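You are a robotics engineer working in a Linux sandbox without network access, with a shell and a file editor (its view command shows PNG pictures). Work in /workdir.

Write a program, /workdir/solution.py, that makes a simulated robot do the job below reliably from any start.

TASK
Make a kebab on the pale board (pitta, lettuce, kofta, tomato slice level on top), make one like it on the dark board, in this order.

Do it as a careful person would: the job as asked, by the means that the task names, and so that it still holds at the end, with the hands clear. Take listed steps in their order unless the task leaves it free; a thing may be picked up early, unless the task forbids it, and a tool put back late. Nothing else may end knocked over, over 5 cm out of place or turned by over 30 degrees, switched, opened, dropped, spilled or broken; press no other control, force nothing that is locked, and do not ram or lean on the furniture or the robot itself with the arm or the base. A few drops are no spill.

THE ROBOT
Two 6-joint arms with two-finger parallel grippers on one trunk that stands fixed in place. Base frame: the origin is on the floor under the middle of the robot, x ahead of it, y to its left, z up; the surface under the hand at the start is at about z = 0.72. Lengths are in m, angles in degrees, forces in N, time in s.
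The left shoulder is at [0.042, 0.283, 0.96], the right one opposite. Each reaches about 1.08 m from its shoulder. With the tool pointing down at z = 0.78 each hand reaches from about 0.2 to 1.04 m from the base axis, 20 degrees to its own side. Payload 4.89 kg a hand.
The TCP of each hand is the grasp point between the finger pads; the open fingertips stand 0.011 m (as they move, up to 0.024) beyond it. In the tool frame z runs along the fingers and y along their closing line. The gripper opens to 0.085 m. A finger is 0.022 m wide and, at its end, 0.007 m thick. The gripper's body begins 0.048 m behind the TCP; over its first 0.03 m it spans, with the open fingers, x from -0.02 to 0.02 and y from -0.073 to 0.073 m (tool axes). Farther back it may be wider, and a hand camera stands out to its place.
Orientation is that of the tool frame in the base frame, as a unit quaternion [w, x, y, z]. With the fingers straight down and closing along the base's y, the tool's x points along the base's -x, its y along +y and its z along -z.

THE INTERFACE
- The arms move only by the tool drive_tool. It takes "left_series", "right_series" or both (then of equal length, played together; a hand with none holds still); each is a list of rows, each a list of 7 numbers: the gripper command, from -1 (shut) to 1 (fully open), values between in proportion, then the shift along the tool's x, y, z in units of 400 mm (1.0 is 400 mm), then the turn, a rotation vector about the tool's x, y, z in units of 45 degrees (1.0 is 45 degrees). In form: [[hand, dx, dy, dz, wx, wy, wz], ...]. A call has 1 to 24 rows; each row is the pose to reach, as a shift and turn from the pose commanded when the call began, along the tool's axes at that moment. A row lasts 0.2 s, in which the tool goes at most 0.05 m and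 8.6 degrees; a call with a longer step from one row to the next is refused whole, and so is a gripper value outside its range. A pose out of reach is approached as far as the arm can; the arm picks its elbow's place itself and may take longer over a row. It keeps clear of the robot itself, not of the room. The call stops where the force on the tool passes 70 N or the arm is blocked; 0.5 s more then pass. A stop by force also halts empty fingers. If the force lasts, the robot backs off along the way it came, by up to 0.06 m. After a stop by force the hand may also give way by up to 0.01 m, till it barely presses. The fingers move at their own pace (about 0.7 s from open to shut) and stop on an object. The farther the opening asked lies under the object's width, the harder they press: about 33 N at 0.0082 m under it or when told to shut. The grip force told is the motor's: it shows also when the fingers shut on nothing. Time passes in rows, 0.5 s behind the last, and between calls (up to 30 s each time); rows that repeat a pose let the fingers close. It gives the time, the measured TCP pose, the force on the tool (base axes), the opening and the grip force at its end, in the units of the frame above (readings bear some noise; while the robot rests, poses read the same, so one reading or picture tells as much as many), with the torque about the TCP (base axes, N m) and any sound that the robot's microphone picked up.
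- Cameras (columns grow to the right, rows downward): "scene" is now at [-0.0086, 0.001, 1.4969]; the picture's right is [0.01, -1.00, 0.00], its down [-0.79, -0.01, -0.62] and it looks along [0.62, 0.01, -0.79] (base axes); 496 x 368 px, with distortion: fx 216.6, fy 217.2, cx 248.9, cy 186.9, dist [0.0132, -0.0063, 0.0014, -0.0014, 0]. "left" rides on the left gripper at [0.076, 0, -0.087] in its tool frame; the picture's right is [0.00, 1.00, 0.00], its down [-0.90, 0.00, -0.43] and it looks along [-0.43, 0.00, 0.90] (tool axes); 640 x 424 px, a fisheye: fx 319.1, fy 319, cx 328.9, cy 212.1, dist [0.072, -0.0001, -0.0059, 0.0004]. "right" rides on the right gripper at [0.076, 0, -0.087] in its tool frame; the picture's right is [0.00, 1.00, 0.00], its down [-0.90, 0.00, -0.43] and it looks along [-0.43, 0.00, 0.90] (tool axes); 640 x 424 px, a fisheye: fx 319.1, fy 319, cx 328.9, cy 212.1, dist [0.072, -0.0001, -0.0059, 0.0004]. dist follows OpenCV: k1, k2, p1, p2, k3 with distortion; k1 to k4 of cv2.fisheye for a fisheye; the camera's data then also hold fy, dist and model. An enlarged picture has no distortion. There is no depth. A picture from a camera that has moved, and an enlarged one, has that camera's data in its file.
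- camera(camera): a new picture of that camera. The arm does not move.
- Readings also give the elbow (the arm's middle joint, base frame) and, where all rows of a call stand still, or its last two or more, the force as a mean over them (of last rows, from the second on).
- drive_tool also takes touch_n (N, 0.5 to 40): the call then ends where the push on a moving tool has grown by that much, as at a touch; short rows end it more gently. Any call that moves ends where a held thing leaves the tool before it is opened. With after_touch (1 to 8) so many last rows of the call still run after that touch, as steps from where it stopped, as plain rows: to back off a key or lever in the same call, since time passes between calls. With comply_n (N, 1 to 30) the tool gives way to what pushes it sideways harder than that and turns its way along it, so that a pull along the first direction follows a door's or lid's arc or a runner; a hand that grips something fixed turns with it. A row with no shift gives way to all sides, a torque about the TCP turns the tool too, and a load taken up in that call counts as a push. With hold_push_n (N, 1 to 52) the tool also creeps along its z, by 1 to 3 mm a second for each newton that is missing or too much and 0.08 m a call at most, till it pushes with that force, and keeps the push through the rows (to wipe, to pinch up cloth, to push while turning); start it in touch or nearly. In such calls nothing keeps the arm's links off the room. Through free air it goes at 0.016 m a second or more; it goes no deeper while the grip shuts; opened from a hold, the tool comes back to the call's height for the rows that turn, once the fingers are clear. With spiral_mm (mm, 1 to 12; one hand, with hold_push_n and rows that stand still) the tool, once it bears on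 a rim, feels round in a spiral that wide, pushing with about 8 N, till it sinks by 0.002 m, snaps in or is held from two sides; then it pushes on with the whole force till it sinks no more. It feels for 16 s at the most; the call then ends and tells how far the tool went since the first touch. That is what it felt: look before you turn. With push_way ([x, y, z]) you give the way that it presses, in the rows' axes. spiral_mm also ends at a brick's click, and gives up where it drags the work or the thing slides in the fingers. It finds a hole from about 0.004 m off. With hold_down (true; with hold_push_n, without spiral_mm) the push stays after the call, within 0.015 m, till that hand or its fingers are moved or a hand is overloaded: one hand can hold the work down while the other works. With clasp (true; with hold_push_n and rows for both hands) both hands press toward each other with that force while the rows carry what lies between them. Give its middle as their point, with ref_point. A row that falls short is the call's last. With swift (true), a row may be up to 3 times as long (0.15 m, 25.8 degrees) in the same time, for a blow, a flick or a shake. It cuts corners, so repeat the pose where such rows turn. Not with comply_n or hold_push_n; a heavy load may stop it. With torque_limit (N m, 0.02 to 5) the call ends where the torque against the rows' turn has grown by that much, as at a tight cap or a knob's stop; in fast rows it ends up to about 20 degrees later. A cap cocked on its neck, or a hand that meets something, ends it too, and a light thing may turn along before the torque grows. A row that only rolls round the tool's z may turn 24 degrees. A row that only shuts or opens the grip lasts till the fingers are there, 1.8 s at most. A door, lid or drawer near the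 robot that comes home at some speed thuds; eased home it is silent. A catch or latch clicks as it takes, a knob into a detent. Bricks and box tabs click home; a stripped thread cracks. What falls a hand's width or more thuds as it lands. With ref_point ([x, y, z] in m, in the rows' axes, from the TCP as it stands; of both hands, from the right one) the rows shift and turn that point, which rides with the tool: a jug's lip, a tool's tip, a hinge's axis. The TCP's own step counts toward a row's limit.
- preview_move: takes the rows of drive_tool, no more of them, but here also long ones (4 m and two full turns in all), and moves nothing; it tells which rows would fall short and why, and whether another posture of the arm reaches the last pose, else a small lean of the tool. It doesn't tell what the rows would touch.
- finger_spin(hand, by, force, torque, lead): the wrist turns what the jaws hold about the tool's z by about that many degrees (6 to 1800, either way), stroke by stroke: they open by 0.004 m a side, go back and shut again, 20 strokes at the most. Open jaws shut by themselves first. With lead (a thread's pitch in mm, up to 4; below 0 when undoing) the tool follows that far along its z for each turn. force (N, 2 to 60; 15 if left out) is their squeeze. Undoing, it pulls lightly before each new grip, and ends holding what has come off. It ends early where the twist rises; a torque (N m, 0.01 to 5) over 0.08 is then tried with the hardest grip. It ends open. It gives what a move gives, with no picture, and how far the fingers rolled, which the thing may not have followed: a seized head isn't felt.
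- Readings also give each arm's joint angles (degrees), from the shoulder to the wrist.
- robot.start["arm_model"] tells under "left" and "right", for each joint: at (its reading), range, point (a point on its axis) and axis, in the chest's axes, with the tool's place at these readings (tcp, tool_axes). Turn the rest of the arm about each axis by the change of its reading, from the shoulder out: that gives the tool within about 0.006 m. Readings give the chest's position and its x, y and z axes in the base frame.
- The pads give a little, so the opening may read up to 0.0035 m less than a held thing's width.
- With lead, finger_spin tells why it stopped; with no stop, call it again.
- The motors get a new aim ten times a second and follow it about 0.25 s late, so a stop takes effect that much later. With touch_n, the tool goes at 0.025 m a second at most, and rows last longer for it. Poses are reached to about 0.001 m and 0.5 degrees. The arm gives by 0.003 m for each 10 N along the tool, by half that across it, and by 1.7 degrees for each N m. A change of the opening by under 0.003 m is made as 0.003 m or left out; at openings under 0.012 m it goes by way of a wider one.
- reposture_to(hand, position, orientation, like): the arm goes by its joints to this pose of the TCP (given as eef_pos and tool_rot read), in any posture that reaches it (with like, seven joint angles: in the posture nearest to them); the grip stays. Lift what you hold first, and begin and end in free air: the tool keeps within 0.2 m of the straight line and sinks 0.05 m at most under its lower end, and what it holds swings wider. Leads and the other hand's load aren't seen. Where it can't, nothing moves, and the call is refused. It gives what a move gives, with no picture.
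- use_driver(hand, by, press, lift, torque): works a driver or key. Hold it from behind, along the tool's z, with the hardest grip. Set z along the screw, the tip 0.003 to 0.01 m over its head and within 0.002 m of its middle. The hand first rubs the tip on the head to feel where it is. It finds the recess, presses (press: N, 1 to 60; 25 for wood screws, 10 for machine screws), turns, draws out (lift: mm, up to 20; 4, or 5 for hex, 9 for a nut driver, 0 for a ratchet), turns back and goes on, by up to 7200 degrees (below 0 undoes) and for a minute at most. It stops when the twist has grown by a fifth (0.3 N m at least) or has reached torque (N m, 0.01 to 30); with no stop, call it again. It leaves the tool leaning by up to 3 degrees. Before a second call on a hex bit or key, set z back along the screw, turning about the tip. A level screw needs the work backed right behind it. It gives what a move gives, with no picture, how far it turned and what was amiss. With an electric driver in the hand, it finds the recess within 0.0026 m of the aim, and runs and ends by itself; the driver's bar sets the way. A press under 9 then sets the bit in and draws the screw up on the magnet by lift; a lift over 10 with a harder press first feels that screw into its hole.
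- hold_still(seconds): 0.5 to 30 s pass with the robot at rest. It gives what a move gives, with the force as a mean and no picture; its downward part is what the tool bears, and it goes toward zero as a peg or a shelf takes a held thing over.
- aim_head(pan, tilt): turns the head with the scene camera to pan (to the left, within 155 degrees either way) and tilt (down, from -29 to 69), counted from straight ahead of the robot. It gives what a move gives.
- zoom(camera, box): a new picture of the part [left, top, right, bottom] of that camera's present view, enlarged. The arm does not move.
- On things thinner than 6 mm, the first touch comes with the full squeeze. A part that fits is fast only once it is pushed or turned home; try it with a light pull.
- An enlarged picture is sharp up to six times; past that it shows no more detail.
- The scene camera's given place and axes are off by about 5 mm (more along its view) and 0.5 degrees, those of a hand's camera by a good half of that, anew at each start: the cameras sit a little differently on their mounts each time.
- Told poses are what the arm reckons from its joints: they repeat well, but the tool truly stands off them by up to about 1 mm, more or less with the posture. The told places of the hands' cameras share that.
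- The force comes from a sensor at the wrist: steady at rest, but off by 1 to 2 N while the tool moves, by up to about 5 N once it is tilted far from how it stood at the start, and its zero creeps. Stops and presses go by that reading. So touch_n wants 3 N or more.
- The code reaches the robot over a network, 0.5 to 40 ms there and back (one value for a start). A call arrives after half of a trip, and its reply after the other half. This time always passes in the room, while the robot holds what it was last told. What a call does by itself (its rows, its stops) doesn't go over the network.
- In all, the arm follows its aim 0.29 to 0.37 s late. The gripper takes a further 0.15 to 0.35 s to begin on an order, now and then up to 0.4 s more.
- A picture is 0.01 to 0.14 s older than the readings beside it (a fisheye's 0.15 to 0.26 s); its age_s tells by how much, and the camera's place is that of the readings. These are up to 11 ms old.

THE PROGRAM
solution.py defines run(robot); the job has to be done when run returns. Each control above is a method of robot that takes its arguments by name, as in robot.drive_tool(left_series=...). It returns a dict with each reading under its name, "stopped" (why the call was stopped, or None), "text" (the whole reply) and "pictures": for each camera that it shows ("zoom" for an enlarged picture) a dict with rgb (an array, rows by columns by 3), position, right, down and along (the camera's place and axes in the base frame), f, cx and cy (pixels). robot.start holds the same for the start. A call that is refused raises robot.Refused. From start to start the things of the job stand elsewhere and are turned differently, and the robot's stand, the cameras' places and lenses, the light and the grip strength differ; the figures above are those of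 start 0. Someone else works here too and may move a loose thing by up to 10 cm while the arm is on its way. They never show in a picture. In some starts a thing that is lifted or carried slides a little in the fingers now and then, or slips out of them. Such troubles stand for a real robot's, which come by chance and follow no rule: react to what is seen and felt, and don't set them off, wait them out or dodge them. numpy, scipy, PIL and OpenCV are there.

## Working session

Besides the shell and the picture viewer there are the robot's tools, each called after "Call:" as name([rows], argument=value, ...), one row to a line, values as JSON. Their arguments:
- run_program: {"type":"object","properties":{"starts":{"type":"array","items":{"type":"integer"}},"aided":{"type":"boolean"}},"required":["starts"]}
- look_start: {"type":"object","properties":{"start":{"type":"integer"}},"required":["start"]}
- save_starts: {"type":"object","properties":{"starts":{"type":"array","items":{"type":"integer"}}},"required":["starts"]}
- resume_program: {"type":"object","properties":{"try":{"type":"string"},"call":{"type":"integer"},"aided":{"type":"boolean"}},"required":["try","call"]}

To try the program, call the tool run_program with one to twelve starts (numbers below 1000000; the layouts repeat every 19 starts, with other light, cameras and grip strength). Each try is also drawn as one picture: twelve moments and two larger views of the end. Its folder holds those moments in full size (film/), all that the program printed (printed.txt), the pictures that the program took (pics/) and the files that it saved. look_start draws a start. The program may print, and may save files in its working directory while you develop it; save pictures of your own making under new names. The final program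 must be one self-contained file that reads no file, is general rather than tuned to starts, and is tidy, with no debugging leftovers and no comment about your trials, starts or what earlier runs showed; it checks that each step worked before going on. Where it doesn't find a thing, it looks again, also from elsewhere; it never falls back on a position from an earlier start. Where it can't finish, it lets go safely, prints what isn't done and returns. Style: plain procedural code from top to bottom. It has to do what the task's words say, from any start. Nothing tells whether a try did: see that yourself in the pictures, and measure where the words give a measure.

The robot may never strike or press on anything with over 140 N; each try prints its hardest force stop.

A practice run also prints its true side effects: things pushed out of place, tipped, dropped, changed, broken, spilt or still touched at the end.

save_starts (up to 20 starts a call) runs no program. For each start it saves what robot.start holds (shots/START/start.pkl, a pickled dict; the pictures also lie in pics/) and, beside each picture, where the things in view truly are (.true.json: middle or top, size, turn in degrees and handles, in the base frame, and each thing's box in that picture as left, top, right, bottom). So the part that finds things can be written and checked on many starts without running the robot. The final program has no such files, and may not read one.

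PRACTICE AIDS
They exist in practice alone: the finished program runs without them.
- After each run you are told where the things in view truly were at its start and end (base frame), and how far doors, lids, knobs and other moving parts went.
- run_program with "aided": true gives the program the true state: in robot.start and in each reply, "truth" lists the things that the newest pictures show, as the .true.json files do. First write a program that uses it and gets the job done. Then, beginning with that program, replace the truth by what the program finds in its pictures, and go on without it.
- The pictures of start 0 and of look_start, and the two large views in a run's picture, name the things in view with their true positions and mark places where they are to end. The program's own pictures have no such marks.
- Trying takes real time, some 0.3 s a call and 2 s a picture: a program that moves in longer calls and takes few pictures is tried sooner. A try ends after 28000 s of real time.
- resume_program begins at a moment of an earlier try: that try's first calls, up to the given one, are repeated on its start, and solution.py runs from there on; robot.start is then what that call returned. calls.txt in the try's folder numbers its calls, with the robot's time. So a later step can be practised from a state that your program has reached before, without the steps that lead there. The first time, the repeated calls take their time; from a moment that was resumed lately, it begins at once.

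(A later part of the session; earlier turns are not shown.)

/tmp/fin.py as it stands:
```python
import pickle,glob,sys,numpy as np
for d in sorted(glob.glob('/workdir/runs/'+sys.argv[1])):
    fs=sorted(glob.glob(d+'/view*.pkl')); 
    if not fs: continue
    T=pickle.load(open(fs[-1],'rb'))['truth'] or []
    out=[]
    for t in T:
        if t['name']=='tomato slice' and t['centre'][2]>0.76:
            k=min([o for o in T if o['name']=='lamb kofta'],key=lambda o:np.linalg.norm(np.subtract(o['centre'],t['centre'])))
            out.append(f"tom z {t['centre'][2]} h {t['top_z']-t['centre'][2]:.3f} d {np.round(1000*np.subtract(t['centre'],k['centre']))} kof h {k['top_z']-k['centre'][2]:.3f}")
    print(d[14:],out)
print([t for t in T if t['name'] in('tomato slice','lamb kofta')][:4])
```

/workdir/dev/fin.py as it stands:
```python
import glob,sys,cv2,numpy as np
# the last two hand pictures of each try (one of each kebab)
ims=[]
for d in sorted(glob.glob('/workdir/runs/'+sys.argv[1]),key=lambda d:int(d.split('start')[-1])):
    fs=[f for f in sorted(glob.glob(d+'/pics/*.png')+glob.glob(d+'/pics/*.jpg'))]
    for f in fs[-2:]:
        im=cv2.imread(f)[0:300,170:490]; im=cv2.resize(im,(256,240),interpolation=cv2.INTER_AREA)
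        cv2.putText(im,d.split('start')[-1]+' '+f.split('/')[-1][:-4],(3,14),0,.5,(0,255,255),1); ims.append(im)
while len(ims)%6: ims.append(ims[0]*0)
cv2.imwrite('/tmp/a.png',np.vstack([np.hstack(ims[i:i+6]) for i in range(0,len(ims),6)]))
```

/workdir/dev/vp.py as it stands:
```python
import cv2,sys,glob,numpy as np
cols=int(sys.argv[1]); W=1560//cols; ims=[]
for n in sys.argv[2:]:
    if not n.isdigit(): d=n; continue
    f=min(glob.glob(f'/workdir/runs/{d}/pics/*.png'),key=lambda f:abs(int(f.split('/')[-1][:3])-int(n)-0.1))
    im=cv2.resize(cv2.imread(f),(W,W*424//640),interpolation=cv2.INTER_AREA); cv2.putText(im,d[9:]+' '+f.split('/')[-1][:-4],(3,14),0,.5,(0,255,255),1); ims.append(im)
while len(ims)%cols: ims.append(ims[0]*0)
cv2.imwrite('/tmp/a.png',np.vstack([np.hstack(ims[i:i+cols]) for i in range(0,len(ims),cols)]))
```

```bash
cd /workdir; sed -n 800,1136p solution.py
```

```text
    for rim, azimuth, _ in ends:
        grip = {"rim": rim, "azimuth": azimuth, "slant": 0, "radius": SIZES["pitta"][0], "depth": GATHER_DEPTH,
                "turn": wrist_yaw(cell, hand, azimuth) - azimuth, "lean": 0, "opening": 0.008}
        if plan_drape(cell, hand, board, grip, [upright(rim, CARRY_Z, azimuth + grip["turn"], 0.08)]):
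            return grip
    return None


def gather_pitta(cell, hand, grip):
    """Gathers an end of the pitta up between the fingers and holds it lightly."""
    xy = grip["rim"] + grip["depth"] * heading(grip["azimuth"])
    if not press_on(cell, hand, xy, grip["azimuth"] + grip["turn"], 0.08):
        return False
    low = raised(cell["pose"][hand], 0.001)
    drive(cell, hand, [opened(low, opening) for opening in np.linspace(0.074, 0.02, 10)], touch_n=12)
    return squeeze(cell, hand, (0.008, 0.006, 0.004), 0.02, PITTA_FORCE)


def holds_pitta(cell, hand):
    """Whether a pitta hangs from an upright hand: by the grip force or, as the dough yields, by sight."""
    return holds(cell, hand) or bread_on_fingers(look(cell, hand), cell["pose"][hand])


def lift_pitta(cell, hand, azimuth):
    """Peels the gripped pitta up until it hangs."""
    start = cell["pose"][hand]
    forward = np.array([*heading(azimuth), 0, 0, 0, 0])
    arc = [raised(start + 0.135 * (1 - cos) * forward, 0.15 * sin) * (1, 1, 1, 1, cos, 1)
           for cos, sin in heading(np.arange(15, 76, 15)).T]
    hanging = upright(within_reach(cell, hand, start[:2] + 0.09 * forward[:2], HANG_Z), HANG_Z, start[3], start[5])
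    return drive(cell, hand, arc + [hanging], step=0.03) and holds_pitta(cell, hand)


def drape_pitta(cell, hand, grip, stack):
    """Carries the hanging pitta to its board and lays it there. Gives the azimuth along which it lies, or None."""
    grip = dict(grip, opening=cell["pose"][hand][5])
    plan = plan_drape(cell, hand, stack[0], grip)
    if plan is None:
        return None
    yaw = drape_path(stack[0], grip, *plan)[0][3]
    for _ in range(3):
        above = upright(stack[0]["xy"], HANG_Z, yaw, grip["opening"])
        if not drive(cell, hand, [above], step=0.035) or not holds_pitta(cell, hand):
            return None
        if follow_stack(cell, look(cell, hand), stack) and distance(stack[0]["xy"], above[:2]) < 0.04:
            break
    lean, end = plan_drape(cell, hand, stack[0], grip) or plan
    path = drape_path(stack[0], grip, lean, end)
    if drive(cell, hand, path[:1], step=0.015) and drive(cell, hand, path[1:], step=0.02):
        return stack[0]["yaw"] + end + grip["slant"]
    return None


def hold_down(cell, hand, low, azimuth):
    """Presses lightly on a laid pitta as near to the other, leaning hand as there is room. Gives the gap, or 0."""
    for turn, room in ((180, 0.125), (90, 0.15), (-90, 0.15)):
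        gap, yaw = room - 0.0017 * abs(low[4]), wrap(azimuth + turn)
        xy = low[:2] + gap * heading(azimuth)
        beside = upright(xy + 0.04 * heading(azimuth), CARRY_Z, yaw, 0.02)
        if abs(yaw) < 120 and in_reach(cell, hand, [beside, upright(xy, low[2], yaw, 0.02)]):
            if travel(cell, hand, beside) and press_on(cell, hand, xy, yaw, 0.02):
                set_opening(cell, hand, 0.02, hold_push_n=4, hold_down=True)
                return gap
    return 0


def leave_pitta(cell, hand, grip, azimuth):
    """Opens the fingers and draws them out of the laid pitta, while the other hand holds it down.

    The soft dough may cling to a pad, so the fingers shut and open again a few times on the way.
    """
    low, gap = cell["pose"][hand], 0
    if grip["lean"]:
        gap = hold_down(cell, other_hand(hand), low, azimuth)
        drive(cell, hand, [leaning(low[:2], low[2], azimuth, low[4], 0.022)])
    else:
        drive(cell, hand, [opened(low, opening) for opening in np.linspace(0.02, 0.08, 5)])
    low = cell["pose"][hand]
    for pull in max(gap + 0.025, 0.05) + np.linspace(0, min(1.5 * gap, 0.07), 5):
        drive(cell, hand, [low - (*(pull * tool_frame(low)[1][:, 2]), 0, 0, 0)], step=0.01)
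        set_opening(cell, hand, 0)
        set_opening(cell, hand, low[5])
    park(cell, other_hand(hand))
    drive(cell, hand, [cell["pose"][hand] * (1, 1, 1, 1, 0, 1)])


def lay_pitta(cell, hand, grip, stack):
    """Lifts the gripped pitta, lays it on its board and lets go; again, if it has stayed on the fingers."""
    azimuth = grip["azimuth"]
    for again in range(4):
        if not lift_pitta(cell, hand, azimuth):
            return False
        if again and not bread_on_fingers(look(cell, hand), cell["pose"][hand]):
            set_opening(cell, hand, 0.03)
            return True
        azimuth = drape_pitta(cell, hand, grip, stack)
        if azimuth is None:
            return False
        leave_pitta(cell, hand, grip, azimuth)
        pitta = spot(cell, look(cell, hand), "pitta", stack[0]["xy"], 0.06)
        if pitta and "rim" not in pitta and distance(pitta["xy"], stack[0]["xy"]) < 0.03:
            return True
        set_opening(cell, hand, 0)
    return False


def slide_pitta(cell, hand, pitta, board):
    """Presses lightly on a pitta that lies flat on its board and slides it to the middle."""
    way = board["xy"] - pitta["xy"]
    lead = way / max(np.linalg.norm(way), 0.01)
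    if press_on(cell, hand, pitta["xy"] + 0.02 * lead, viewing_yaw(cell, hand, pitta), 0.06):
        shift = (*(way + 0.005 * lead), -0.0005, wrap(board["yaw"] - pitta["yaw"], 180), 0, 0)
        drive(cell, hand, [cell["pose"][hand] + shift], step=0.005, touch_n=8)
    drive(cell, hand, [raised(cell["pose"][hand], 0.04)])


def move_pitta(cell, hand, pitta, stack, failed):
    """Tries to bring a pitta onto the middle of a board. Gives where it should be now."""
    board = stack[0]
    laid = dict(pitta, xy=board["xy"], yaw=board["yaw"], z=top_of(board))
    if "rim" not in pitta and covers(board, pitta["xy"], -0.01):
        slide_pitta(cell, hand, pitta, board)
        return laid
    grip = find_overhang(cell, hand, pitta, board) if pitta["z"] == TRIVET_Z else None
    if grip is None and (pitta["z"] != TRIVET_Z or len(failed) > 1) or len(failed) > 4:
        grip = choose_gather(cell, hand, pitta, board, failed)
    failed.append(grip["rim"] if grip else pitta["xy"])
    if grip is None or not (scoop_pitta if grip["lean"] else gather_pitta)(cell, hand, grip):
        return pitta
    if lay_pitta(cell, hand, grip, stack):
        return dict(laid, xy=stack[0]["xy"], yaw=stack[0]["yaw"])
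    put_down(cell, hand)
    return dict(pitta, xy=cell["pose"][hand][:2])


# ---------------------------------------------------------------- the fillings

def choose_grip(thing, failed):
    """The grip with the most room for the fingers, and unlike those that have failed."""
    taken = clutter(thing["view"], thing)
    footprint = np.stack(np.meshgrid(np.linspace(-0.011, 0.011, 12), np.linspace(-0.001, 0.0085, 11))).reshape(2, -1)
    grips = []
    for along, turn, width, drawback in GRIPS[thing["kind"]]:
        frame = {"xy": point_on(thing, along, 0), "yaw": thing["yaw"] + turn}
        for left, right in product(np.minimum(width + np.array([0.008, 0.012, 0.016]), FULL_OPENING) / 2, repeat=2):
            pads = np.array([point_on(frame, 0, left), point_on(frame, 0, -right)])
            cost = drawback + 15 * abs(left - right) - 10 * (left + right - width)
            for side, gap in ((1, left), (-1, right)):
                cost += taken(point_on(frame, footprint[0, :, None], side * (gap + footprint[1, :, None])))
            cost += sum(np.exp(-distance(pads, other) / 0.008) for other in failed)
            grips.append({"cost": cost, "along": along, "turn": turn, "width": width, "pads": pads,
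                          "across": (left - right) / 2, "opening": left + right})
    return min(grips, key=lambda grip: grip["cost"])


def grip_pose(cell, hand, thing, grip, height):
    yaw = thing["yaw"] + grip["turn"]
    xy = point_on(thing, grip["along"], 0) + grip["across"] * heading(yaw + 90)
    return upright(xy, thing["z"] + height, wrist_yaw(cell, hand, yaw), grip["opening"])


def make_room(cell, hand, thing):
    """Moves a filling a little, after a finger has come down on something beside it.

    From the tray's low rim that finger pushes it inward; from anything higher the hand drags it away.
    """
    low = raised(cell["pose"][hand], 0.001)
    if low[2] < thing["z"] + 0.012:
        drive(cell, hand, [low, low + (*(0.014 * inward(thing, low[3])), 0, 0, 0, 0)], step=0.004, touch_n=6)
    elif drive(cell, hand, [raised(low, 0.025)]) and press_on(cell, hand, thing["xy"], low[3], 0.015):
        drive(cell, hand, [cell["pose"][hand] + (*(0.038 * free_way(thing)), 0, 0, 0, 0)], step=0.004, touch_n=6)
    drive(cell, hand, [raised(cell["pose"][hand], 0.025)])


def pick_filling(cell, hand, thing, grip, leeway):
    """Grips a filling lightly from above. Gives it as it lies between the fingers, or None.

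    The fingers feel their way down, and may be stopped higher than the filling's underside by the leeway.
    """
    give, deeper, height = SQUEEZES[thing["kind"]]
    travel(cell, hand, grip_pose(cell, hand, thing, grip, 0.04))
    seen = spot(cell, look(cell, hand), thing["kind"], thing["xy"], 0.03)
    if seen is None or distance(seen["xy"], thing["xy"]) > 0.012:
        return None
    seen["yaw"] = thing["yaw"] + wrap(seen["yaw"] - thing["yaw"], 180)
    over = grip_pose(cell, hand, seen, grip, 0.022)
    if not travel(cell, hand, over):
        return None
    touched = not drive(cell, hand, [raised(over, -0.03)], step=0.003, touch_n=3)
    floor = cell["pose"][hand][2] if touched else seen["z"]
    if floor > seen["z"] + height + leeway:
        make_room(cell, hand, thing)
        return None
    underside, first = min(floor, seen["z"] + 0.002), grip["width"] - give
    tips = max(floor + 0.001, underside + height) + finger_reach(first - deeper) - finger_reach(grip["opening"])
    drive(cell, hand, [raised(over, tips - over[2])])
    if squeeze(cell, hand, first - deeper * np.arange(5), grip["opening"], FILLING_FORCE):
        return dict(seen, xy=seen["xy"] + over[:2] - point_on(seen, grip["along"], 0), z=underside)
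    return None


def approach_stack(cell, hand, thing, stack):
    """Carries a filling to the side of a stack and finds the stack again. Gives the view, or None."""
    start = cell["pose"][hand]
    for side, z in ((1, CARRY_Z), (1, CARRY_Z + 0.06), (-1, CARRY_Z + 0.12), (1, CARRY_Z + 0.03), (-1, CARRY_Z)):
        top = stack[-1]
        yaw = wrist_yaw(cell, hand, top["yaw"])
        aside = heading(yaw + 90) * (0.08 if thing["kind"] == "tomato" else 0.125)
        aside *= side if aside @ (start[:2] - top["xy"]) > 0 else -side
        view = look_from(cell, hand, top["xy"] + aside + 0.03 * heading(yaw), z, yaw, start[5])
        if not holds(cell, hand):
            return None
        if follow_stack(cell, view, stack) and distance(stack[-1]["xy"], top["xy"]) < 0.03:
            return view
    doubt_top(cell, stack)
    return None


def lay_filling(cell, hand, thing, grip, stack):
    """Carries the gripped filling to a stack, sets it on the middle of the top layer and lets go."""
    start = cell["pose"][hand]
    view = approach_stack(cell, hand, thing, stack)
    if view is None:
        return False
    beside, below = cell["pose"][hand], stack[-1]
    held = carried(thing, place_of(start), place_of(beside))
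    held = slid(view, held) or held
    turn = wrap(below["yaw"] - (beside[3] if held["kind"] == "tomato" else held["yaw"]), 180)
    goal = carried(place_of(beside), held, {"xy": below["xy"], "z": top_of(below) + 0.001, "yaw": held["yaw"] + turn})
    down = upright(goal["xy"], goal["z"], goal["yaw"], start[5])
    if not travel(cell, hand, raised(down, 0.022)) or not holds(cell, hand):
        return False
    drive(cell, hand, [down], step=0.004, touch_n=3)
    set_opening(cell, hand, min(grip["width"] + 0.011, FULL_OPENING))
    drive(cell, hand, [raised(cell["pose"][hand], 0.03)], step=0.015)
    return True


def slid(view, held):
    """A held filling as it now lies, if it is clearly seen to have slid in the fingers; else None."""
    seen = locate(view, held["kind"], held["z"], held["xy"], 0.03)
    if seen is None or seen["fit"] < 0.45:
        return None
    turned = held["kind"] != "tomato" and abs(wrap(seen["yaw"] - held["yaw"], 180)) > 6
    return seen if turned or distance(seen["xy"], held["xy"]) > 0.007 else None


def move_filling(cell, hand, thing, stack, failed):
    """Tries to bring a filling onto a stack. Gives where it should be now."""
    grip = choose_grip(thing, failed)
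    gripped = pick_filling(cell, hand, thing, grip, 0.004 + 0.001 * len(failed))
    if gripped is None:
        failed.append(grip["pads"])
        return thing
    vacant = cell["vacant"].setdefault(thing["kind"], cell["pose"][hand])
    if lay_filling(cell, hand, gripped, grip, stack):
        return dict(thing, xy=stack[-1]["xy"], yaw=stack[-1]["yaw"], z=top_of(stack[-1]))
    if holds(cell, hand):
        travel(cell, hand, opened(raised(vacant, 0.02), cell["pose"][hand][5]))
        put_down(cell, hand)
    return dict(thing, xy=cell["pose"][hand][:2], yaw=cell["pose"][hand][3])


# ---------------------------------------------------------------- the job

def lies_right(thing, below, slack):
    """Whether a layer lies flat on the middle of the one below, and along it."""
    centred = np.all(np.abs(offset_from(below, thing["xy"])) <= slack * np.array(TOLERANCE[thing["kind"]]))
    aligned = thing["kind"] == "tomato" or abs(wrap(thing["yaw"] - below["yaw"], 180)) < 20 * slack
    return centred and aligned and "rim" not in thing


def add_layer(cell, stack):
    """Puts the next ingredient on a stack, until it is seen to lie right there. False if that cannot be done.

    If the layer below is in doubt, the ingredient goes back into the stock.
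    """
    kind = next_layer(stack)
    stock = cell["stock"][kind]
    thing, failed = stock.pop(0) if stock else None, []
    for attempt in range(ATTEMPTS + 1):
        thing = thing or search(cell, kind) or (stock.pop(0) if stock else None)
        if thing is None:
            return False
        hand = choose_hand(cell, thing, stack[-1])
        thing = inspect(cell, hand, thing)
        if thing and lies_right(thing, stack[-1], max(1, 0.8 + attempt / ATTEMPTS)):
            stack.append(thing)
            return True
        if thing and attempt < ATTEMPTS:
            thing = (move_pitta if kind == "pitta" else move_filling)(cell, hand, thing, stack, failed)
        if next_layer(stack) != kind:
            stock.insert(0, thing)
            return True
    return False


def build_up(cell, stack):
    """Adds layers to a stack until it is a kebab. False if that cannot be done."""
    for _ in range(3 * len(LAYERS)):
        if next_layer(stack) is None or not add_layer(cell, stack):
            break
    return next_layer(stack) is None


def make_kebabs(cell):
    """Makes the kebabs in turn, then looks at the top of each once more. Gives what is not done, or None."""
    survey(cell)
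    for board, stack in cell["stacks"].items():
        if not stack:
            return f"the {board} was not found"
        if not build_up(cell, stack):
            return f"the kebab on the {board} lacks its {next_layer(stack)} and all that comes after it"
    for board, stack in cell["stacks"].items():
        doubt_top(cell, stack)
        if not build_up(cell, stack):
            return f"the {next_layer(stack)} on the {board} has not stayed in its place"
    return None


def run(robot):
    start = robot.start
    cell = {"robot": robot, "reading": start, "axis": {}, "pose": {}, "frame": {}, "mount": {},
            "stock": {}, "stacks": {}, "vacant": {}}
    for hand in PARKED:
        cell["axis"][hand] = np.add(start["chest position"], start["arm_model"][hand]["point"][0])[:2]
        cell["pose"][hand] = upright((0, 0), 0, 0, FULL_OPENING)
        adopt_reading(cell, hand)
        cell["mount"][hand] = mount_error(start, hand)
    try:
        undone = make_kebabs(cell)
    except robot.Refused as refusal:
        undone = f"the kebabs are unfinished, as the robot refused a call ({refusal})"
    for hand in PARKED:
        put_down(cell, hand)
        park(cell, hand)
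    print("Both kebabs are made." if undone is None else f"Not done: {undone}.")
```

Call:
run_program(starts=[114,115,116,117,118,119,120,121,122,123,124,125])

```text
start 114: the program ran to its end; ended at 331 s after 214 calls; force stops 0; side effects: none; picture: runs/099_start114/film.png
truly, at the start (base frame, m): warm pitta middle [0.524, 0.403, 0.751]; warm pitta middle [0.839, 0.341, 0.751]; cos lettuce leaf middle [0.555, -0.323, 0.732], turned -89.0 degrees; cos lettuce leaf middle [0.653, -0.321, 0.732], turned -89.0 degrees; lamb kofta middle [0.401, -0.33, 0.734]; lamb kofta middle [0.473, -0.331, 0.733]; tomato slice middle [0.738, -0.039, 0.729]; tomato slice middle [0.709, -0.109, 0.729]; pale board middle [0.622, 0.167, 0.729], turned -87.0 degrees; dark board middle [0.485, -0.055, 0.729], turned 168.0 degrees; white fillings tray middle [0.531, -0.325, 0.726], turned -89.0 degrees; slatted trivet middle [0.524, 0.403, 0.734], turned -83.0 degrees; white tomato dish middle [0.724, -0.074, 0.724], turned -112.0 degrees; slatted trivet middle [0.839, 0.341, 0.734], turned -71.0 degrees
truly, at the end (base frame, m): warm pitta middle [0.621, 0.172, 0.741]; warm pitta middle [0.473, -0.057, 0.741]; cos lettuce leaf middle [0.477, -0.058, 0.75], turned -7.0 degrees; cos lettuce leaf middle [0.623, 0.169, 0.75], turned -84.0 degrees; lamb kofta middle [0.48, -0.059, 0.756]; lamb kofta middle [0.626, 0.165, 0.756]; tomato slice middle [0.476, -0.056, 0.769]; tomato slice middle [0.627, 0.17, 0.77]; pale board middle [0.622, 0.167, 0.729], turned -87.0 degrees; dark board middle [0.485, -0.055, 0.729], turned 168.0 degrees; slatted trivet middle [0.524, 0.403, 0.734], turned -83.0 degrees; white fillings tray middle [0.531, -0.325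, 0.726], turned -89.0 degrees
Both kebabs are made.

start 115: the program ran to its end; ended at 374 s after 221 calls; force stops 0; side effects: none; picture: runs/099_start115/film.png
truly, at the start (base frame, m): warm pitta middle [0.484, 0.404, 0.751]; warm pitta middle [0.777, 0.371, 0.751]; cos lettuce leaf middle [0.535, -0.346, 0.732], turned -105.0 degrees; cos lettuce leaf middle [0.631, -0.371, 0.732], turned -105.0 degrees; lamb kofta middle [0.386, -0.31, 0.734]; lamb kofta middle [0.455, -0.33, 0.733]; tomato slice middle [0.723, 0.197, 0.729]; tomato slice middle [0.736, 0.122, 0.729]; pale board middle [0.435, 0.21, 0.729], turned -25.0 degrees; dark board middle [0.461, -0.011, 0.729], turned 178.0 degrees; white fillings tray middle [0.513, -0.341, 0.726], turned -105.0 degrees; slatted trivet middle [0.484, 0.403, 0.734], turned -55.0 degrees; white tomato dish middle [0.729, 0.159, 0.724], turned -80.0 degrees; slatted trivet middle [0.777, 0.372, 0.734], turned -80.0 degrees
truly, at the end (base frame, m): warm pitta middle [0.43, 0.208, 0.741]; warm pitta middle [0.46, -0.014, 0.741]; cos lettuce leaf middle [0.458, -0.012, 0.749], turned 178.0 degrees; cos lettuce leaf middle [0.437, 0.207, 0.749], turned 160.0 degrees; lamb kofta middle [0.457, -0.011, 0.755]; lamb kofta middle [0.44, 0.205, 0.755]; tomato slice middle [0.456, -0.012, 0.769]; tomato slice middle [0.433, 0.207, 0.769]; pale board middle [0.435, 0.21, 0.729], turned -25.0 degrees; dark board middle [0.461, -0.011, 0.729], turned 178.0 degrees; slatted trivet middle [0.484, 0.403, 0.734], turned -55.0 degrees; white fillings tray middle [0.513, -0.341, 0.726], turned -105.0 degrees
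Both kebabs are made.

start 116: the program ran to its end; ended at 370 s after 220 calls; force stops 0; side effects: none; picture: runs/099_start116/film.png
truly, at the start (base frame, m): warm pitta middle [0.536, 0.471, 0.751]; warm pitta middle [0.807, 0.341, 0.751]; cos lettuce leaf middle [0.621, -0.28, 0.732], turned -89.0 degrees; cos lettuce leaf middle [0.72, -0.278, 0.732], turned -89.0 degrees; lamb kofta middle [0.468, -0.286, 0.734]; lamb kofta middle [0.539, -0.287, 0.733]; tomato slice middle [0.878, 0.063, 0.729]; tomato slice middle [0.841, -0.003, 0.729]; pale board middle [0.487, 0.238, 0.729], turned 93.0 degrees; dark board middle [0.678, -0.035, 0.729], turned -88.0 degrees; white fillings tray middle [0.598, -0.282, 0.726], turned -89.0 degrees; slatted trivet middle [0.808, 0.341, 0.734], turned -123.0 degrees; slatted trivet middle [0.536, 0.47, 0.734], turned -70.0 degrees; white tomato dish middle [0.859, 0.03, 0.724], turned -120.0 degrees
truly, at the end (base frame, m): warm pitta middle [0.485, 0.237, 0.741]; warm pitta middle [0.678, -0.028, 0.741]; cos lettuce leaf middle [0.676, -0.031, 0.75], turned -87.0 degrees; cos lettuce leaf middle [0.486, 0.24, 0.75], turned -89.0 degrees; lamb kofta middle [0.674, -0.032, 0.756]; lamb kofta middle [0.485, 0.238, 0.756]; tomato slice middle [0.673, -0.032, 0.769]; tomato slice middle [0.484, 0.239, 0.769]; pale board middle [0.487, 0.238, 0.729], turned 93.0 degrees; dark board middle [0.678, -0.035, 0.729], turned -88.0 degrees; slatted trivet middle [0.536, 0.47, 0.734], turned -70.0 degrees; white fillings tray middle [0.598, -0.282, 0.726], turned -89.0 degrees
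Both kebabs are made.

start 117: the program ran to its end; ended at 326 s after 210 calls; force stops 0; side effects: none; picture: runs/099_start117/film.png
truly, at the start (base frame, m): warm pitta middle [0.55, 0.214, 0.745]; warm pitta middle [0.746, 0.192, 0.751]; cos lettuce leaf middle [0.63, -0.489, 0.732], turned -78.0 degrees; cos lettuce leaf middle [0.727, -0.468, 0.732], turned -78.0 degrees; lamb kofta middle [0.481, -0.524, 0.734]; lamb kofta middle [0.551, -0.511, 0.733]; tomato slice middle [0.771, -0.183, 0.729]; tomato slice middle [0.746, -0.255, 0.729]; pale board middle [0.498, 0.034, 0.729], turned -98.0 degrees; dark board middle [0.536, -0.249, 0.729], turned 5.0 degrees; white fillings tray middle [0.608, -0.495, 0.726], turned -78.0 degrees; slatted trivet middle [0.585, 0.25, 0.734], turned -90.0 degrees; white tomato dish middle [0.759, -0.219, 0.724], turned -109.0 degrees; slatted trivet middle [0.746, 0.193, 0.734], turned -120.0 degrees
truly, at the end (base frame, m): warm pitta middle [0.535, -0.251, 0.741]; warm pitta middle [0.494, 0.035, 0.741]; cos lettuce leaf middle [0.489, 0.026, 0.75], turned -102.0 degrees; cos lettuce leaf middle [0.533, -0.247, 0.749], turned 9.0 degrees; lamb kofta middle [0.536, -0.247, 0.756]; lamb kofta middle [0.49, 0.022, 0.756]; tomato slice middle [0.491, 0.026, 0.769]; tomato slice middle [0.532, -0.247, 0.769]; pale board middle [0.498, 0.035, 0.729], turned -98.0 degrees; dark board middle [0.536, -0.249, 0.729], turned 5.0 degrees; white fillings tray middle [0.608, -0.495, 0.726], turned -78.0 degrees; slatted trivet middle [0.585, 0.25, 0.734], turned -90.0 degrees
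Both kebabs are made.

start 118: the program ran to its end; ended at 377 s after 332 calls; force stops 0; side effects: none; picture: runs/099_start118/film.png
truly, at the start (base frame, m): warm pitta middle [0.583, 0.417, 0.751]; warm pitta middle [0.894, 0.389, 0.751]; cos lettuce leaf middle [0.871, -0.24, 0.732], turned -106.0 degrees; cos lettuce leaf middle [0.965, -0.268, 0.732], turned -106.0 degrees; lamb kofta middle [0.722, -0.201, 0.734]; lamb kofta middle [0.79, -0.223, 0.733]; tomato slice middle [0.863, 0.1, 0.729]; tomato slice middle [0.863, 0.024, 0.729]; pale board middle [0.616, 0.194, 0.729], turned 171.0 degrees; dark board middle [0.478, -0.022, 0.729], turned 8.0 degrees; slatted trivet middle [0.582, 0.416, 0.734], turned -121.0 degrees; white fillings tray middle [0.848, -0.236, 0.726], turned -106.0 degrees; slatted trivet middle [0.894, 0.389, 0.734], turned -123.0 degrees
truly, at the end (base frame, m): warm pitta middle [0.615, 0.194, 0.741]; warm pitta middle [0.483, -0.02, 0.741]; cos lettuce leaf middle [0.624, 0.196, 0.749], turned 175.0 degrees; cos lettuce leaf middle [0.48, -0.021, 0.749], turned -171.0 degrees; lamb kofta middle [0.48, -0.019, 0.755]; lamb kofta middle [0.619, 0.197, 0.755]; tomato slice middle [0.484, -0.017, 0.769]; tomato slice middle [0.619, 0.197, 0.769]; pale board middle [0.616, 0.194, 0.729], turned 171.0 degrees; dark board middle [0.478, -0.022, 0.729], turned 8.0 degrees; slatted trivet middle [0.582, 0.416, 0.734], turned -121.0 degrees
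Both kebabs are made.

start 119: the program ran to its end; ended at 362 s after 214 calls; force stops 0; side effects: none; picture: runs/099_start119/film.png
truly, at the start (base frame, m): warm pitta middle [0.676, 0.364, 0.751]; warm pitta middle [0.861, 0.327, 0.751]; cos lettuce leaf middle [0.702, -0.382, 0.732], turned -89.0 degrees; cos lettuce leaf middle [0.801, -0.381, 0.732], turned -89.0 degrees; lamb kofta middle [0.549, -0.386, 0.734]; lamb kofta middle [0.62, -0.388, 0.733]; tomato slice middle [0.913, 0.127, 0.729]; tomato slice middle [0.872, 0.062, 0.729]; pale board middle [0.635, 0.163, 0.729], turned 2.0 degrees; dark board middle [0.605, -0.088, 0.729], turned -40.0 degrees; white fillings tray middle [0.679, -0.384, 0.726], turned -89.0 degrees; slatted trivet middle [0.676, 0.364, 0.734], turned -97.0 degrees
truly, at the end (base frame, m): warm pitta middle [0.632, 0.164, 0.742]; warm pitta middle [0.607, -0.092, 0.741]; cos lettuce leaf middle [0.607, -0.089, 0.749], turned 142.0 degrees; cos lettuce leaf middle [0.621, 0.165, 0.749], turned 174.0 degrees; lamb kofta middle [0.605, -0.093, 0.756]; lamb kofta middle [0.624, 0.165, 0.755]; tomato slice middle [0.602, -0.094, 0.769]; tomato slice middle [0.619, 0.166, 0.769]; pale board middle [0.635, 0.163, 0.729], turned 2.0 degrees; dark board middle [0.605, -0.088, 0.729], turned -40.0 degrees; white fillings tray middle [0.679, -0.384, 0.726], turned -89.0 degrees; slatted trivet middle [0.676, 0.364, 0.734], turned -97.0 degrees
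Both kebabs are made.

start 120: the program ran to its end; ended at 347 s after 214 calls; force stops 0; side effects: none; picture: runs/099_start120/film.png
truly, at the start (base frame, m): warm pitta middle [0.507, 0.411, 0.751]; warm pitta middle [0.786, 0.324, 0.751]; cos lettuce leaf middle [0.648, -0.342, 0.732], turned -102.0 degrees; cos lettuce leaf middle [0.745, -0.363, 0.732], turned -102.0 degrees; lamb kofta middle [0.498, -0.312, 0.734]; lamb kofta middle [0.567, -0.33, 0.733]; tomato slice middle [0.776, 0.097, 0.729]; tomato slice middle [0.768, 0.022, 0.729]; pale board middle [0.548, 0.179, 0.729], turned -107.0 degrees; dark board middle [0.589, -0.074, 0.729], turned -97.0 degrees; white fillings tray middle [0.625, -0.339, 0.726], turned -102.0 degrees; slatted trivet middle [0.507, 0.41, 0.734], turned -91.0 degrees; white tomato dish middle [0.772, 0.059, 0.724], turned -96.0 degrees; slatted trivet middle [0.786, 0.324, 0.734], turned -66.0 degrees
truly, at the end (base frame, m): warm pitta middle [0.547, 0.178, 0.741]; warm pitta middle [0.587, -0.066, 0.741]; cos lettuce leaf middle [0.545, 0.182, 0.75], turned -105.0 degrees; cos lettuce leaf middle [0.587, -0.066, 0.75], turned -100.0 degrees; lamb kofta middle [0.585, -0.067, 0.756]; lamb kofta middle [0.542, 0.178, 0.756]; tomato slice middle [0.582, -0.069, 0.77]; tomato slice middle [0.54, 0.178, 0.769]; pale board middle [0.548, 0.179, 0.729], turned -107.0 degrees; dark board middle [0.589, -0.074, 0.729], turned -97.0 degrees; slatted trivet middle [0.507, 0.41, 0.734], turned -91.0 degrees; white fillings tray middle [0.625, -0.339, 0.726], turned -102.0 degrees
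Both kebabs are made.

start 121: the program ran to its end; ended at 461 s after 303 calls; force stops 0; side effects: none; picture: runs/099_start121/film.png
truly, at the start (base frame, m): warm pitta middle [0.573, 0.475, 0.751]; warm pitta middle [0.762, 0.42, 0.751]; cos lettuce leaf middle [0.714, -0.296, 0.732], turned -92.0 degrees; cos lettuce leaf middle [0.813, -0.299, 0.732], turned -92.0 degrees; lamb kofta middle [0.56, -0.294, 0.734]; lamb kofta middle [0.632, -0.299, 0.733]; tomato slice middle [0.779, 0.096, 0.729]; tomato slice middle [0.792, 0.021, 0.729]; pale board middle [0.475, 0.214, 0.729], turned -125.0 degrees; dark board middle [0.517, -0.028, 0.729], turned 169.0 degrees; white fillings tray middle [0.691, -0.297, 0.726], turned -92.0 degrees; slatted trivet middle [0.573, 0.474, 0.734], turned -90.0 degrees; slatted trivet middle [0.762, 0.421, 0.734], turned -61.0 degrees; white tomato dish middle [0.786, 0.059, 0.724], turned -80.0 degrees
truly, at the end (base frame, m): warm pitta middle [0.483, 0.227, 0.741]; warm pitta middle [0.519, -0.037, 0.745]; cos lettuce leaf middle [0.52, -0.031, 0.758], turned 165.0 degrees; cos lettuce leaf middle [0.484, 0.231, 0.75], turned -126.0 degrees; lamb kofta middle [0.487, 0.233, 0.756]; lamb kofta middle [0.593, -0.088, 0.746]; tomato slice middle [0.779, 0.096, 0.729]; tomato slice middle [0.485, 0.23, 0.769]; pale board middle [0.475, 0.214, 0.729], turned -125.0 degrees; dark board middle [0.517, -0.028, 0.729], turned 169.0 degrees; slatted trivet middle [0.573, 0.474, 0.734], turned -90.0 degrees; slatted trivet middle [0.762, 0.421, 0.734], turned -61.0 degrees
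Not done: the kebab on the dark board lacks its kofta and all that comes after it.

start 122: the program ran to its end; ended at 694 s after 451 calls; force stops 0; side effects: none; picture: runs/099_start122/film.png
truly, at the start (base frame, m): warm pitta middle [0.474, 0.328, 0.751]; warm pitta middle [0.748, 0.235, 0.751]; cos lettuce leaf middle [0.556, -0.409, 0.732], turned -85.0 degrees; cos lettuce leaf middle [0.654, -0.4, 0.732], turned -85.0 degrees; lamb kofta middle [0.403, -0.424, 0.734]; lamb kofta middle [0.475, -0.421, 0.733]; tomato slice middle [0.767, 0.066, 0.729]; tomato slice middle [0.732, -0.001, 0.729]; pale board middle [0.568, 0.085, 0.729], turned -95.0 degrees; dark board middle [0.452, -0.161, 0.729], turned 98.0 degrees; white fillings tray middle [0.533, -0.412, 0.726], turned -85.0 degrees; white tomato dish middle [0.749, 0.033, 0.724], turned -117.0 degrees; slatted trivet middle [0.748, 0.236, 0.734], turned -73.0 degrees
truly, at the end (base frame, m): warm pitta middle [0.451, -0.143, 0.741]; warm pitta middle [0.569, 0.089, 0.741]; cos lettuce leaf middle [0.455, -0.155, 0.75], turned -78.0 degrees; cos lettuce leaf middle [0.572, 0.09, 0.749], turned -97.0 degrees; lamb kofta middle [0.456, -0.158, 0.756]; lamb kofta middle [0.572, 0.085, 0.756]; tomato slice middle [0.457, -0.154, 0.769]; tomato slice middle [0.573, 0.088, 0.769]; pale board middle [0.569, 0.085, 0.729], turned -95.0 degrees; dark board middle [0.452, -0.161, 0.729], turned 98.0 degrees; white fillings tray middle [0.533, -0.412, 0.726], turned -85.0 degrees; slatted trivet middle [0.474, 0.327, 0.734], turned -114.0 degrees
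Both kebabs are made.

start 123: the program ran to its end; ended at 328 s after 221 calls; force stops 0; side effects: none; picture: runs/099_start123/film.png
truly, at the start (base frame, m): warm pitta middle [0.446, 0.241, 0.751]; warm pitta middle [0.7, 0.195, 0.751]; cos lettuce leaf middle [0.558, -0.493, 0.732], turned -73.0 degrees; cos lettuce leaf middle [0.653, -0.464, 0.732], turned -73.0 degrees; lamb kofta middle [0.412, -0.541, 0.734]; lamb kofta middle [0.481, -0.522, 0.733]; tomato slice middle [0.75, -0.041, 0.729]; tomato slice middle [0.744, -0.116, 0.729]; pale board middle [0.387, -0.019, 0.729], turned 98.0 degrees; dark board middle [0.566, -0.202, 0.729], turned -86.0 degrees; white fillings tray middle [0.537, -0.501, 0.726], turned -73.0 degrees; slatted trivet middle [0.7, 0.196, 0.734], turned -74.0 degrees; slatted trivet middle [0.446, 0.24, 0.734], turned -85.0 degrees; white tomato dish middle [0.747, -0.078, 0.724], turned -94.0 degrees
truly, at the end (base frame, m): warm pitta middle [0.379, -0.02, 0.741]; warm pitta middle [0.576, -0.192, 0.742]; cos lettuce leaf middle [0.573, -0.199, 0.75], turned -93.0 degrees; cos lettuce leaf middle [0.389, -0.017, 0.749], turned -84.0 degrees; lamb kofta middle [0.571, -0.199, 0.756]; lamb kofta middle [0.387, -0.02, 0.756]; tomato slice middle [0.386, -0.014, 0.769]; tomato slice middle [0.571, -0.196, 0.769]; pale board middle [0.387, -0.018, 0.729], turned 98.0 degrees; dark board middle [0.566, -0.202, 0.729], turned -86.0 degrees; white fillings tray middle [0.537, -0.501, 0.726], turned -73.0 degrees; slatted trivet middle [0.446, 0.24, 0.734], turned -85.0 degrees
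Both kebabs are made.

start 124: the program ran to its end; ended at 348 s after 214 calls; force stops 0; side effects: none; picture: runs/099_start124/film.png
truly, at the start (base frame, m): warm pitta middle [0.615, 0.415, 0.751]; warm pitta middle [0.794, 0.447, 0.751]; cos lettuce leaf middle [0.768, -0.316, 0.732], turned -87.0 degrees; cos lettuce leaf middle [0.867, -0.311, 0.732], turned -87.0 degrees; lamb kofta middle [0.615, -0.327, 0.734]; lamb kofta middle [0.686, -0.326, 0.733]; tomato slice middle [0.837, -0.002, 0.729]; tomato slice middle [0.873, -0.069, 0.729]; pale board middle [0.596, 0.194, 0.729], turned 122.0 degrees; dark board middle [0.592, -0.071, 0.729], turned 163.0 degrees; slatted trivet middle [0.614, 0.415, 0.734], turned -116.0 degrees; white fillings tray middle [0.745, -0.319, 0.726], turned -87.0 degrees; slatted trivet middle [0.794, 0.447, 0.734], turned -78.0 degrees
truly, at the end (base frame, m): warm pitta middle [0.596, 0.199, 0.741]; warm pitta middle [0.586, -0.073, 0.741]; cos lettuce leaf middle [0.583, -0.077, 0.75], turned 0.0 degrees; cos lettuce leaf middle [0.591, 0.197, 0.75], turned -54.0 degrees; lamb kofta middle [0.59, -0.082, 0.756]; lamb kofta middle [0.596, 0.19, 0.756]; tomato slice middle [0.589, -0.088, 0.77]; tomato slice middle [0.591, 0.191, 0.769]; pale board middle [0.596, 0.194, 0.729], turned 122.0 degrees; dark board middle [0.592, -0.071, 0.729], turned 163.0 degrees; slatted trivet middle [0.614, 0.415, 0.734], turned -116.0 degrees
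Both kebabs are made.

start 125: the program ran to its end; ended at 345 s after 227 calls; force stops 0; side effects: none; picture: runs/099_start125/film.png
truly, at the start (base frame, m): warm pitta middle [0.551, 0.322, 0.751]; warm pitta middle [0.789, 0.342, 0.751]; cos lettuce leaf middle [0.555, -0.316, 0.732], turned -93.0 degrees; cos lettuce leaf middle [0.653, -0.322, 0.732], turned -93.0 degrees; lamb kofta middle [0.401, -0.311, 0.734]; lamb kofta middle [0.473, -0.318, 0.733]; tomato slice middle [0.721, 0.11, 0.729]; tomato slice middle [0.696, 0.038, 0.729]; pale board middle [0.322, 0.132, 0.729], turned -6.0 degrees; dark board middle [0.387, -0.064, 0.729], turned 6.0 degrees; slatted trivet middle [0.789, 0.343, 0.734], turned -71.0 degrees; slatted trivet middle [0.551, 0.322, 0.734], turned -91.0 degrees; white fillings tray middle [0.532, -0.317, 0.726], turned -93.0 degrees; white tomato dish middle [0.708, 0.074, 0.724], turned -109.0 degrees
truly, at the end (base frame, m): warm pitta middle [0.335, 0.13, 0.741]; warm pitta middle [0.396, -0.065, 0.741]; cos lettuce leaf middle [0.394, -0.064, 0.75], turned -175.0 degrees; cos lettuce leaf middle [0.333, 0.129, 0.75], turned 175.0 degrees; lamb kofta middle [0.391, -0.065, 0.756]; lamb kofta middle [0.334, 0.129, 0.756]; tomato slice middle [0.397, -0.065, 0.769]; tomato slice middle [0.326, 0.131, 0.769]; pale board middle [0.322, 0.132, 0.729], turned -6.0 degrees; dark board middle [0.387, -0.064, 0.729], turned 6.0 degrees; slatted trivet middle [0.551, 0.322, 0.734], turned -91.0 degrees; white fillings tray middle [0.532, -0.317, 0.726], turned -93.0 degrees
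Both kebabs are made.
```

```bash
cd /workdir/dev; ls ../runs/099_start121/pics | tr '\n' ' '; echo; python fin.py '099_*'; cp /tmp/a.png /tmp/fin.png; sed -n 1,400p ../runs/099_start121/calls.txt | cut -c1-160 | sed -n 105,310p
```

```text
000_left.json 000_left.png 000_right.json 000_right.png 000_scene.json 000_scene.png 004_scene.json 004_scene.png 005_zoom.json 005_zoom.png 007_left.json 007_left.png 010_left.json 010_left.png 028_left.json 028_left.png 065_left.json 065_left.png 068_left.json 068_left.png 072_right.json 072_right.png 074_right.json 074_right.png 081_right.json 081_right.png 083_right.json 083_right.png 091_right.json 091_right.png 093_right.json 093_right.png 095_right.json 095_right.png 098_scene.json 098_scene.png 099_zoom.json 099_zoom.png 101_right.json 101_right.png 103_right.json 103_right.png 121_right.json 121_right.png 123_right.json 123_right.png 135_right.json 135_right.png 138_right.json 138_right.png 140_right.json 140_right.png 142_right.json 142_right.png 149_right.json 149_right.png 156_right.json 156_right.png 158_right.json 158_right.png 160_right.json 160_right.png 167_right.json 167_right.png 169_right.json 169_right.png 171_right.json 171_right.png 174_scene.json 174_scene.png 175_zoom.json 175_zoom.png 177_right.json 177_right.png 179_right.json 179_right.png 181_right.json 181_right.png 183_right.json 183_right.png 185_right.json 185_right.png 188_scene.json 188_scene.png 189_zoom.json 189_zoom.png 191_left.json 191_left.png 193_left.json 193_left.png 195_left.json 195_left.png 197_left.json 197_left.png 201_right.json 201_right.png 203_right.json 203_right.png 205_right.json 205_right.png 207_right.json 207_right.png 209_right.json 209_right.png 212_right.json 212_right.png 218_right.json 218_right.png 225_right.json 225_right.png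 229_left.json 229_left.png 231_left.json 231_left.png 237_left.json 237_left.png 245_right.json 245_right.png 249_left.json 249_left.png 251_left.json 251_left.png 266_left.json 266_left.png 297_left.json 297_left.png 299_left.json 299_left.png 305_left.json 305_left.png 308_right.json 308_right.png 310_right.json 310_right.png 317_right.json 317_right.png 323_right.json 323_right.png 325_scene.json 325_scene.png 326_zoom.json 326_zoom.png 328_left.json 328_left.png 330_left.json 330_left.png 332_left.json 332_left.png 334_left.json 334_left.png 337_right.json 337_right.png 339_right.json 339_right.png 341_right.json 341_right.png 343_right.json 343_right.png 
105 166.6 s drive_tool
106 167.8 s drive_tool
107 169.1 s drive_tool
108 171.2 s drive_tool
109 174.5 s drive_tool
110 174.5 s camera
111 175.6 s drive_tool
112 177.2 s drive_tool
113 177.2 s camera
114 178.5 s drive_tool
115 178.5 s camera
116 179.9 s drive_tool
117 180.0 s camera
118 181.0 s drive_tool
119 183.3 s drive_tool
120 184.2 s drive_tool
121 185.5 s drive_tool
122 186.7 s drive_tool
123 186.8 s camera
124 188.7 s drive_tool
125 190.7 s drive_tool
126 191.9 s drive_tool
127 193.2 s drive_tool
128 194.3 s drive_tool
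129 194.4 s camera
130 198.6 s drive_tool
131 198.6 s camera
132 201.2 s drive_tool
133 201.2 s camera
134 202.2 s drive_tool
135 204.6 s drive_tool
136 205.4 s drive_tool
137 207.7 s drive_tool
138 210.3 s drive_tool
139 210.3 s camera
140 212.0 s drive_tool
141 212.1 s camera
142 213.7 s drive_tool
143 213.7 s camera
144 217.4 s drive_tool
145 217.4 s camera
146 217.5 s zoom
147 220.8 s drive_tool
148 220.8 s camera
149 222.5 s drive_tool
150 222.5 s camera
151 224.2 s drive_tool
152 224.3 s camera
153 225.9 s drive_tool
154 225.9 s camera
155 227.7 s drive_tool
156 227.7 s camera
157 230.9 s drive_tool
158 231.0 s camera
159 231.0 s zoom
160 233.1 s drive_tool
161 233.1 s camera
162 235.3 s drive_tool
163 235.4 s camera
164 237.6 s drive_tool
165 237.6 s camera
166 239.8 s drive_tool
167 239.8 s camera
168 243.3 s drive_tool
169 245.2 s drive_tool
170 245.2 s camera
171 247.4 s drive_tool
172 247.4 s camera
173 249.7 s drive_tool
174 249.7 s camera
175 251.9 s drive_tool
176 251.9 s camera
177 255.2 s drive_tool
178 255.2 s camera
179 256.6 s drive_tool
180 256.7 s camera
181 257.6 s drive_tool
182 260.1 s drive_tool
183 261.0 s drive_tool
184 263.5 s drive_tool
185 268.6 s drive_tool
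186 268.6 s camera
187 270.3 s drive_tool
188 272.2 s drive_tool
189 273.4 s drive_tool
190 274.7 s drive_tool
191 276.0 s drive_tool
192 276.1 s camera
193 281.0 s drive_tool
194 285.8 s drive_tool
195 285.8 s camera
196 288.1 s drive_tool
197 288.1 s camera
198 289.1 s drive_tool
199 291.9 s drive_tool
200 292.8 s drive_tool
201 294.0 s drive_tool
202 297.1 s drive_tool
203 297.1 s camera
204 298.6 s drive_tool
205 300.4 s drive_tool
206 301.7 s drive_tool
207 303.0 s drive_tool
208 306.1 s drive_tool
209 310.7 s drive_tool
210 310.8 s camera
211 315.3 s drive_tool
212 317.9 s drive_tool
213 317.9 s camera
214 319.4 s drive_tool
215 319.4 s camera
216 319.6 s preview_move
217 322.3 s drive_tool
218 325.8 s drive_tool
219 327.4 s drive_tool
220 328.9 s drive_tool
221 334.6 s drive_tool
222 335.8 s drive_tool
223 336.9 s drive_tool
224 338.2 s drive_tool
225 339.7 s drive_tool
226 343.2 s drive_tool
227 343.2 s preview_move
228 346.9 s drive_tool
229 346.9 s camera
230 347.1 s preview_move
231 349.4 s drive_tool
232 354.5 s drive_tool
233 355.6 s drive_tool
234 355.6 s preview_move
235 360.0 s drive_tool
236 361.1 s drive_tool
237 364.2 s drive_tool
238 365.1 s drive_tool
239 366.7 s drive_tool
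240 369.6 s drive_tool
241 370.8 s drive_tool
242 372.3 s drive_tool
243 373.4 s drive_tool
244 374.9 s drive_tool
245 376.4 s drive_tool
246 377.4 s drive_tool
247 378.7 s drive_tool
248 380.0 s drive_tool
249 381.1 s drive_tool
250 382.4 s drive_tool
251 383.9 s drive_tool
252 384.9 s drive_tool
253 386.2 s drive_tool
254 387.7 s drive_tool
255 392.4 s drive_tool
256 394.3 s drive_tool
257 394.3 s camera
258 396.8 s drive_tool
259 396.8 s camera
260 398.6 s drive_tool
261 401.7 s drive_tool
262 403.6 s drive_tool
263 404.5 s drive_tool
264 405.8 s drive_tool
265 405.8 s camera
266 409.4 s drive_tool
267 412.4 s drive_tool
268 412.5 s camera
269 414.1 s drive_tool
270 414.1 s camera
271 415.2 s drive_tool
272 417.8 s drive_tool
273 418.7 s drive_tool
274 420.6 s drive_tool
275 424.9 s drive_tool
276 424.9 s camera
277 426.8 s drive_tool
278 428.9 s drive_tool
279 430.2 s drive_tool
280 431.5 s drive_tool
281 432.6 s drive_tool
282 432.6 s camera
283 436.1 s drive_tool
284 436.1 s camera
285 436.2 s zoom
286 438.3 s drive_tool
287 438.3 s camera
288 440.5 s drive_tool
289 440.6 s camera
290 442.8 s drive_tool
291 442.8 s camera
292 445.0 s drive_tool
293 445.0 s camera
294 448.5 s drive_tool
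295 450.4 s drive_tool
296 450.4 s camera
297 452.6 s drive_tool
298 452.7 s camera
299 454.9 s drive_tool
300 454.9 s camera
301 457.1 s drive_tool
302 457.1 s camera
303 460.6 s drive_tool
```

View /workdir/runs/099_start121/film.png

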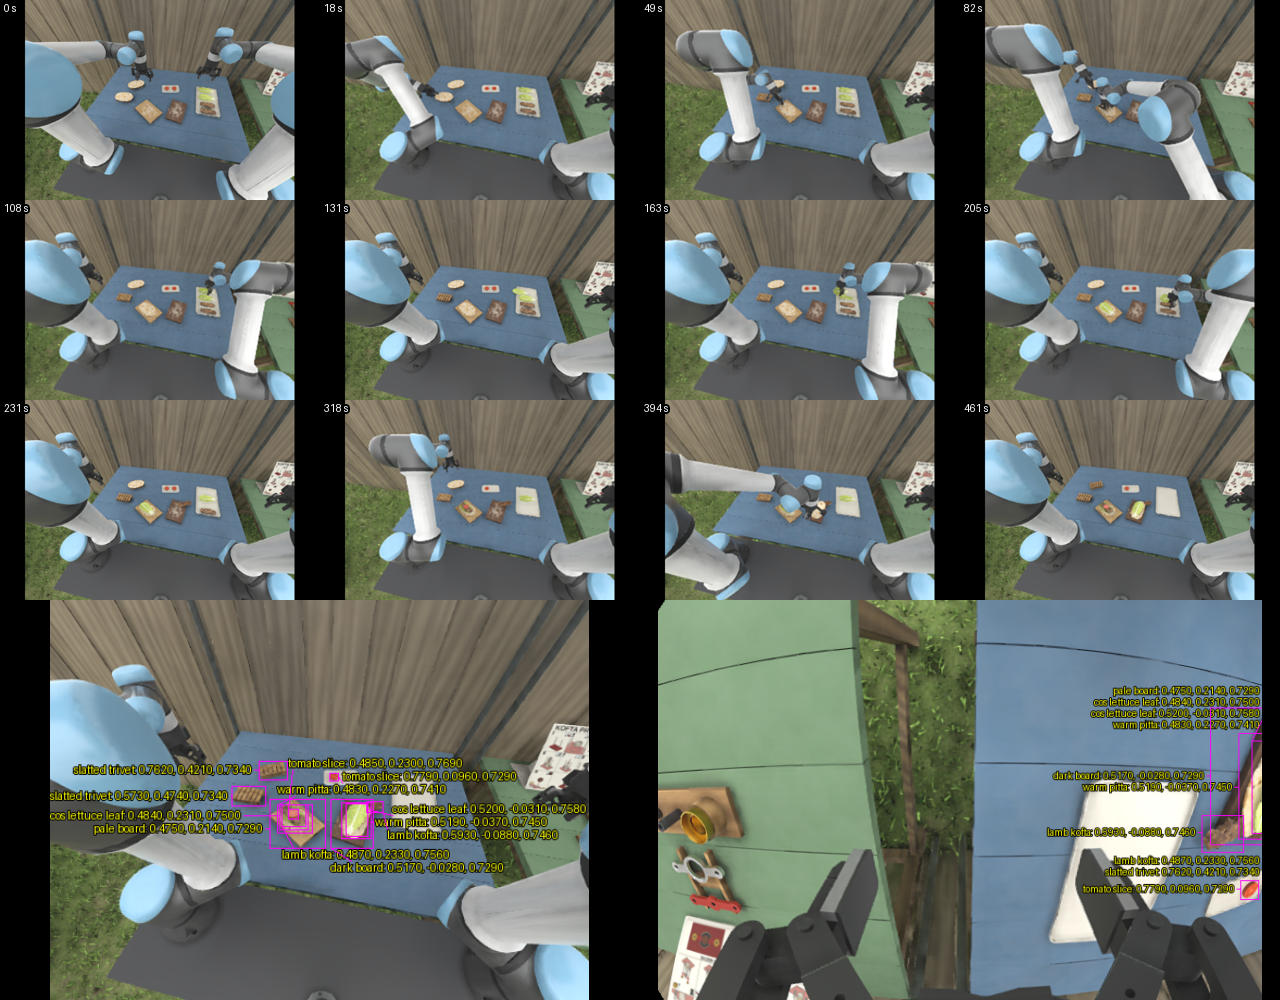

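```bash
cd /workdir/dev; python vp.py 4 099_start121 83 91 93 95 99 101 121 123 135 138 160 167 169 171 175 177 179 181 183 185 189 203 205 207 251 305 323 326 339 341 343 330
```

```text
(no output)
```

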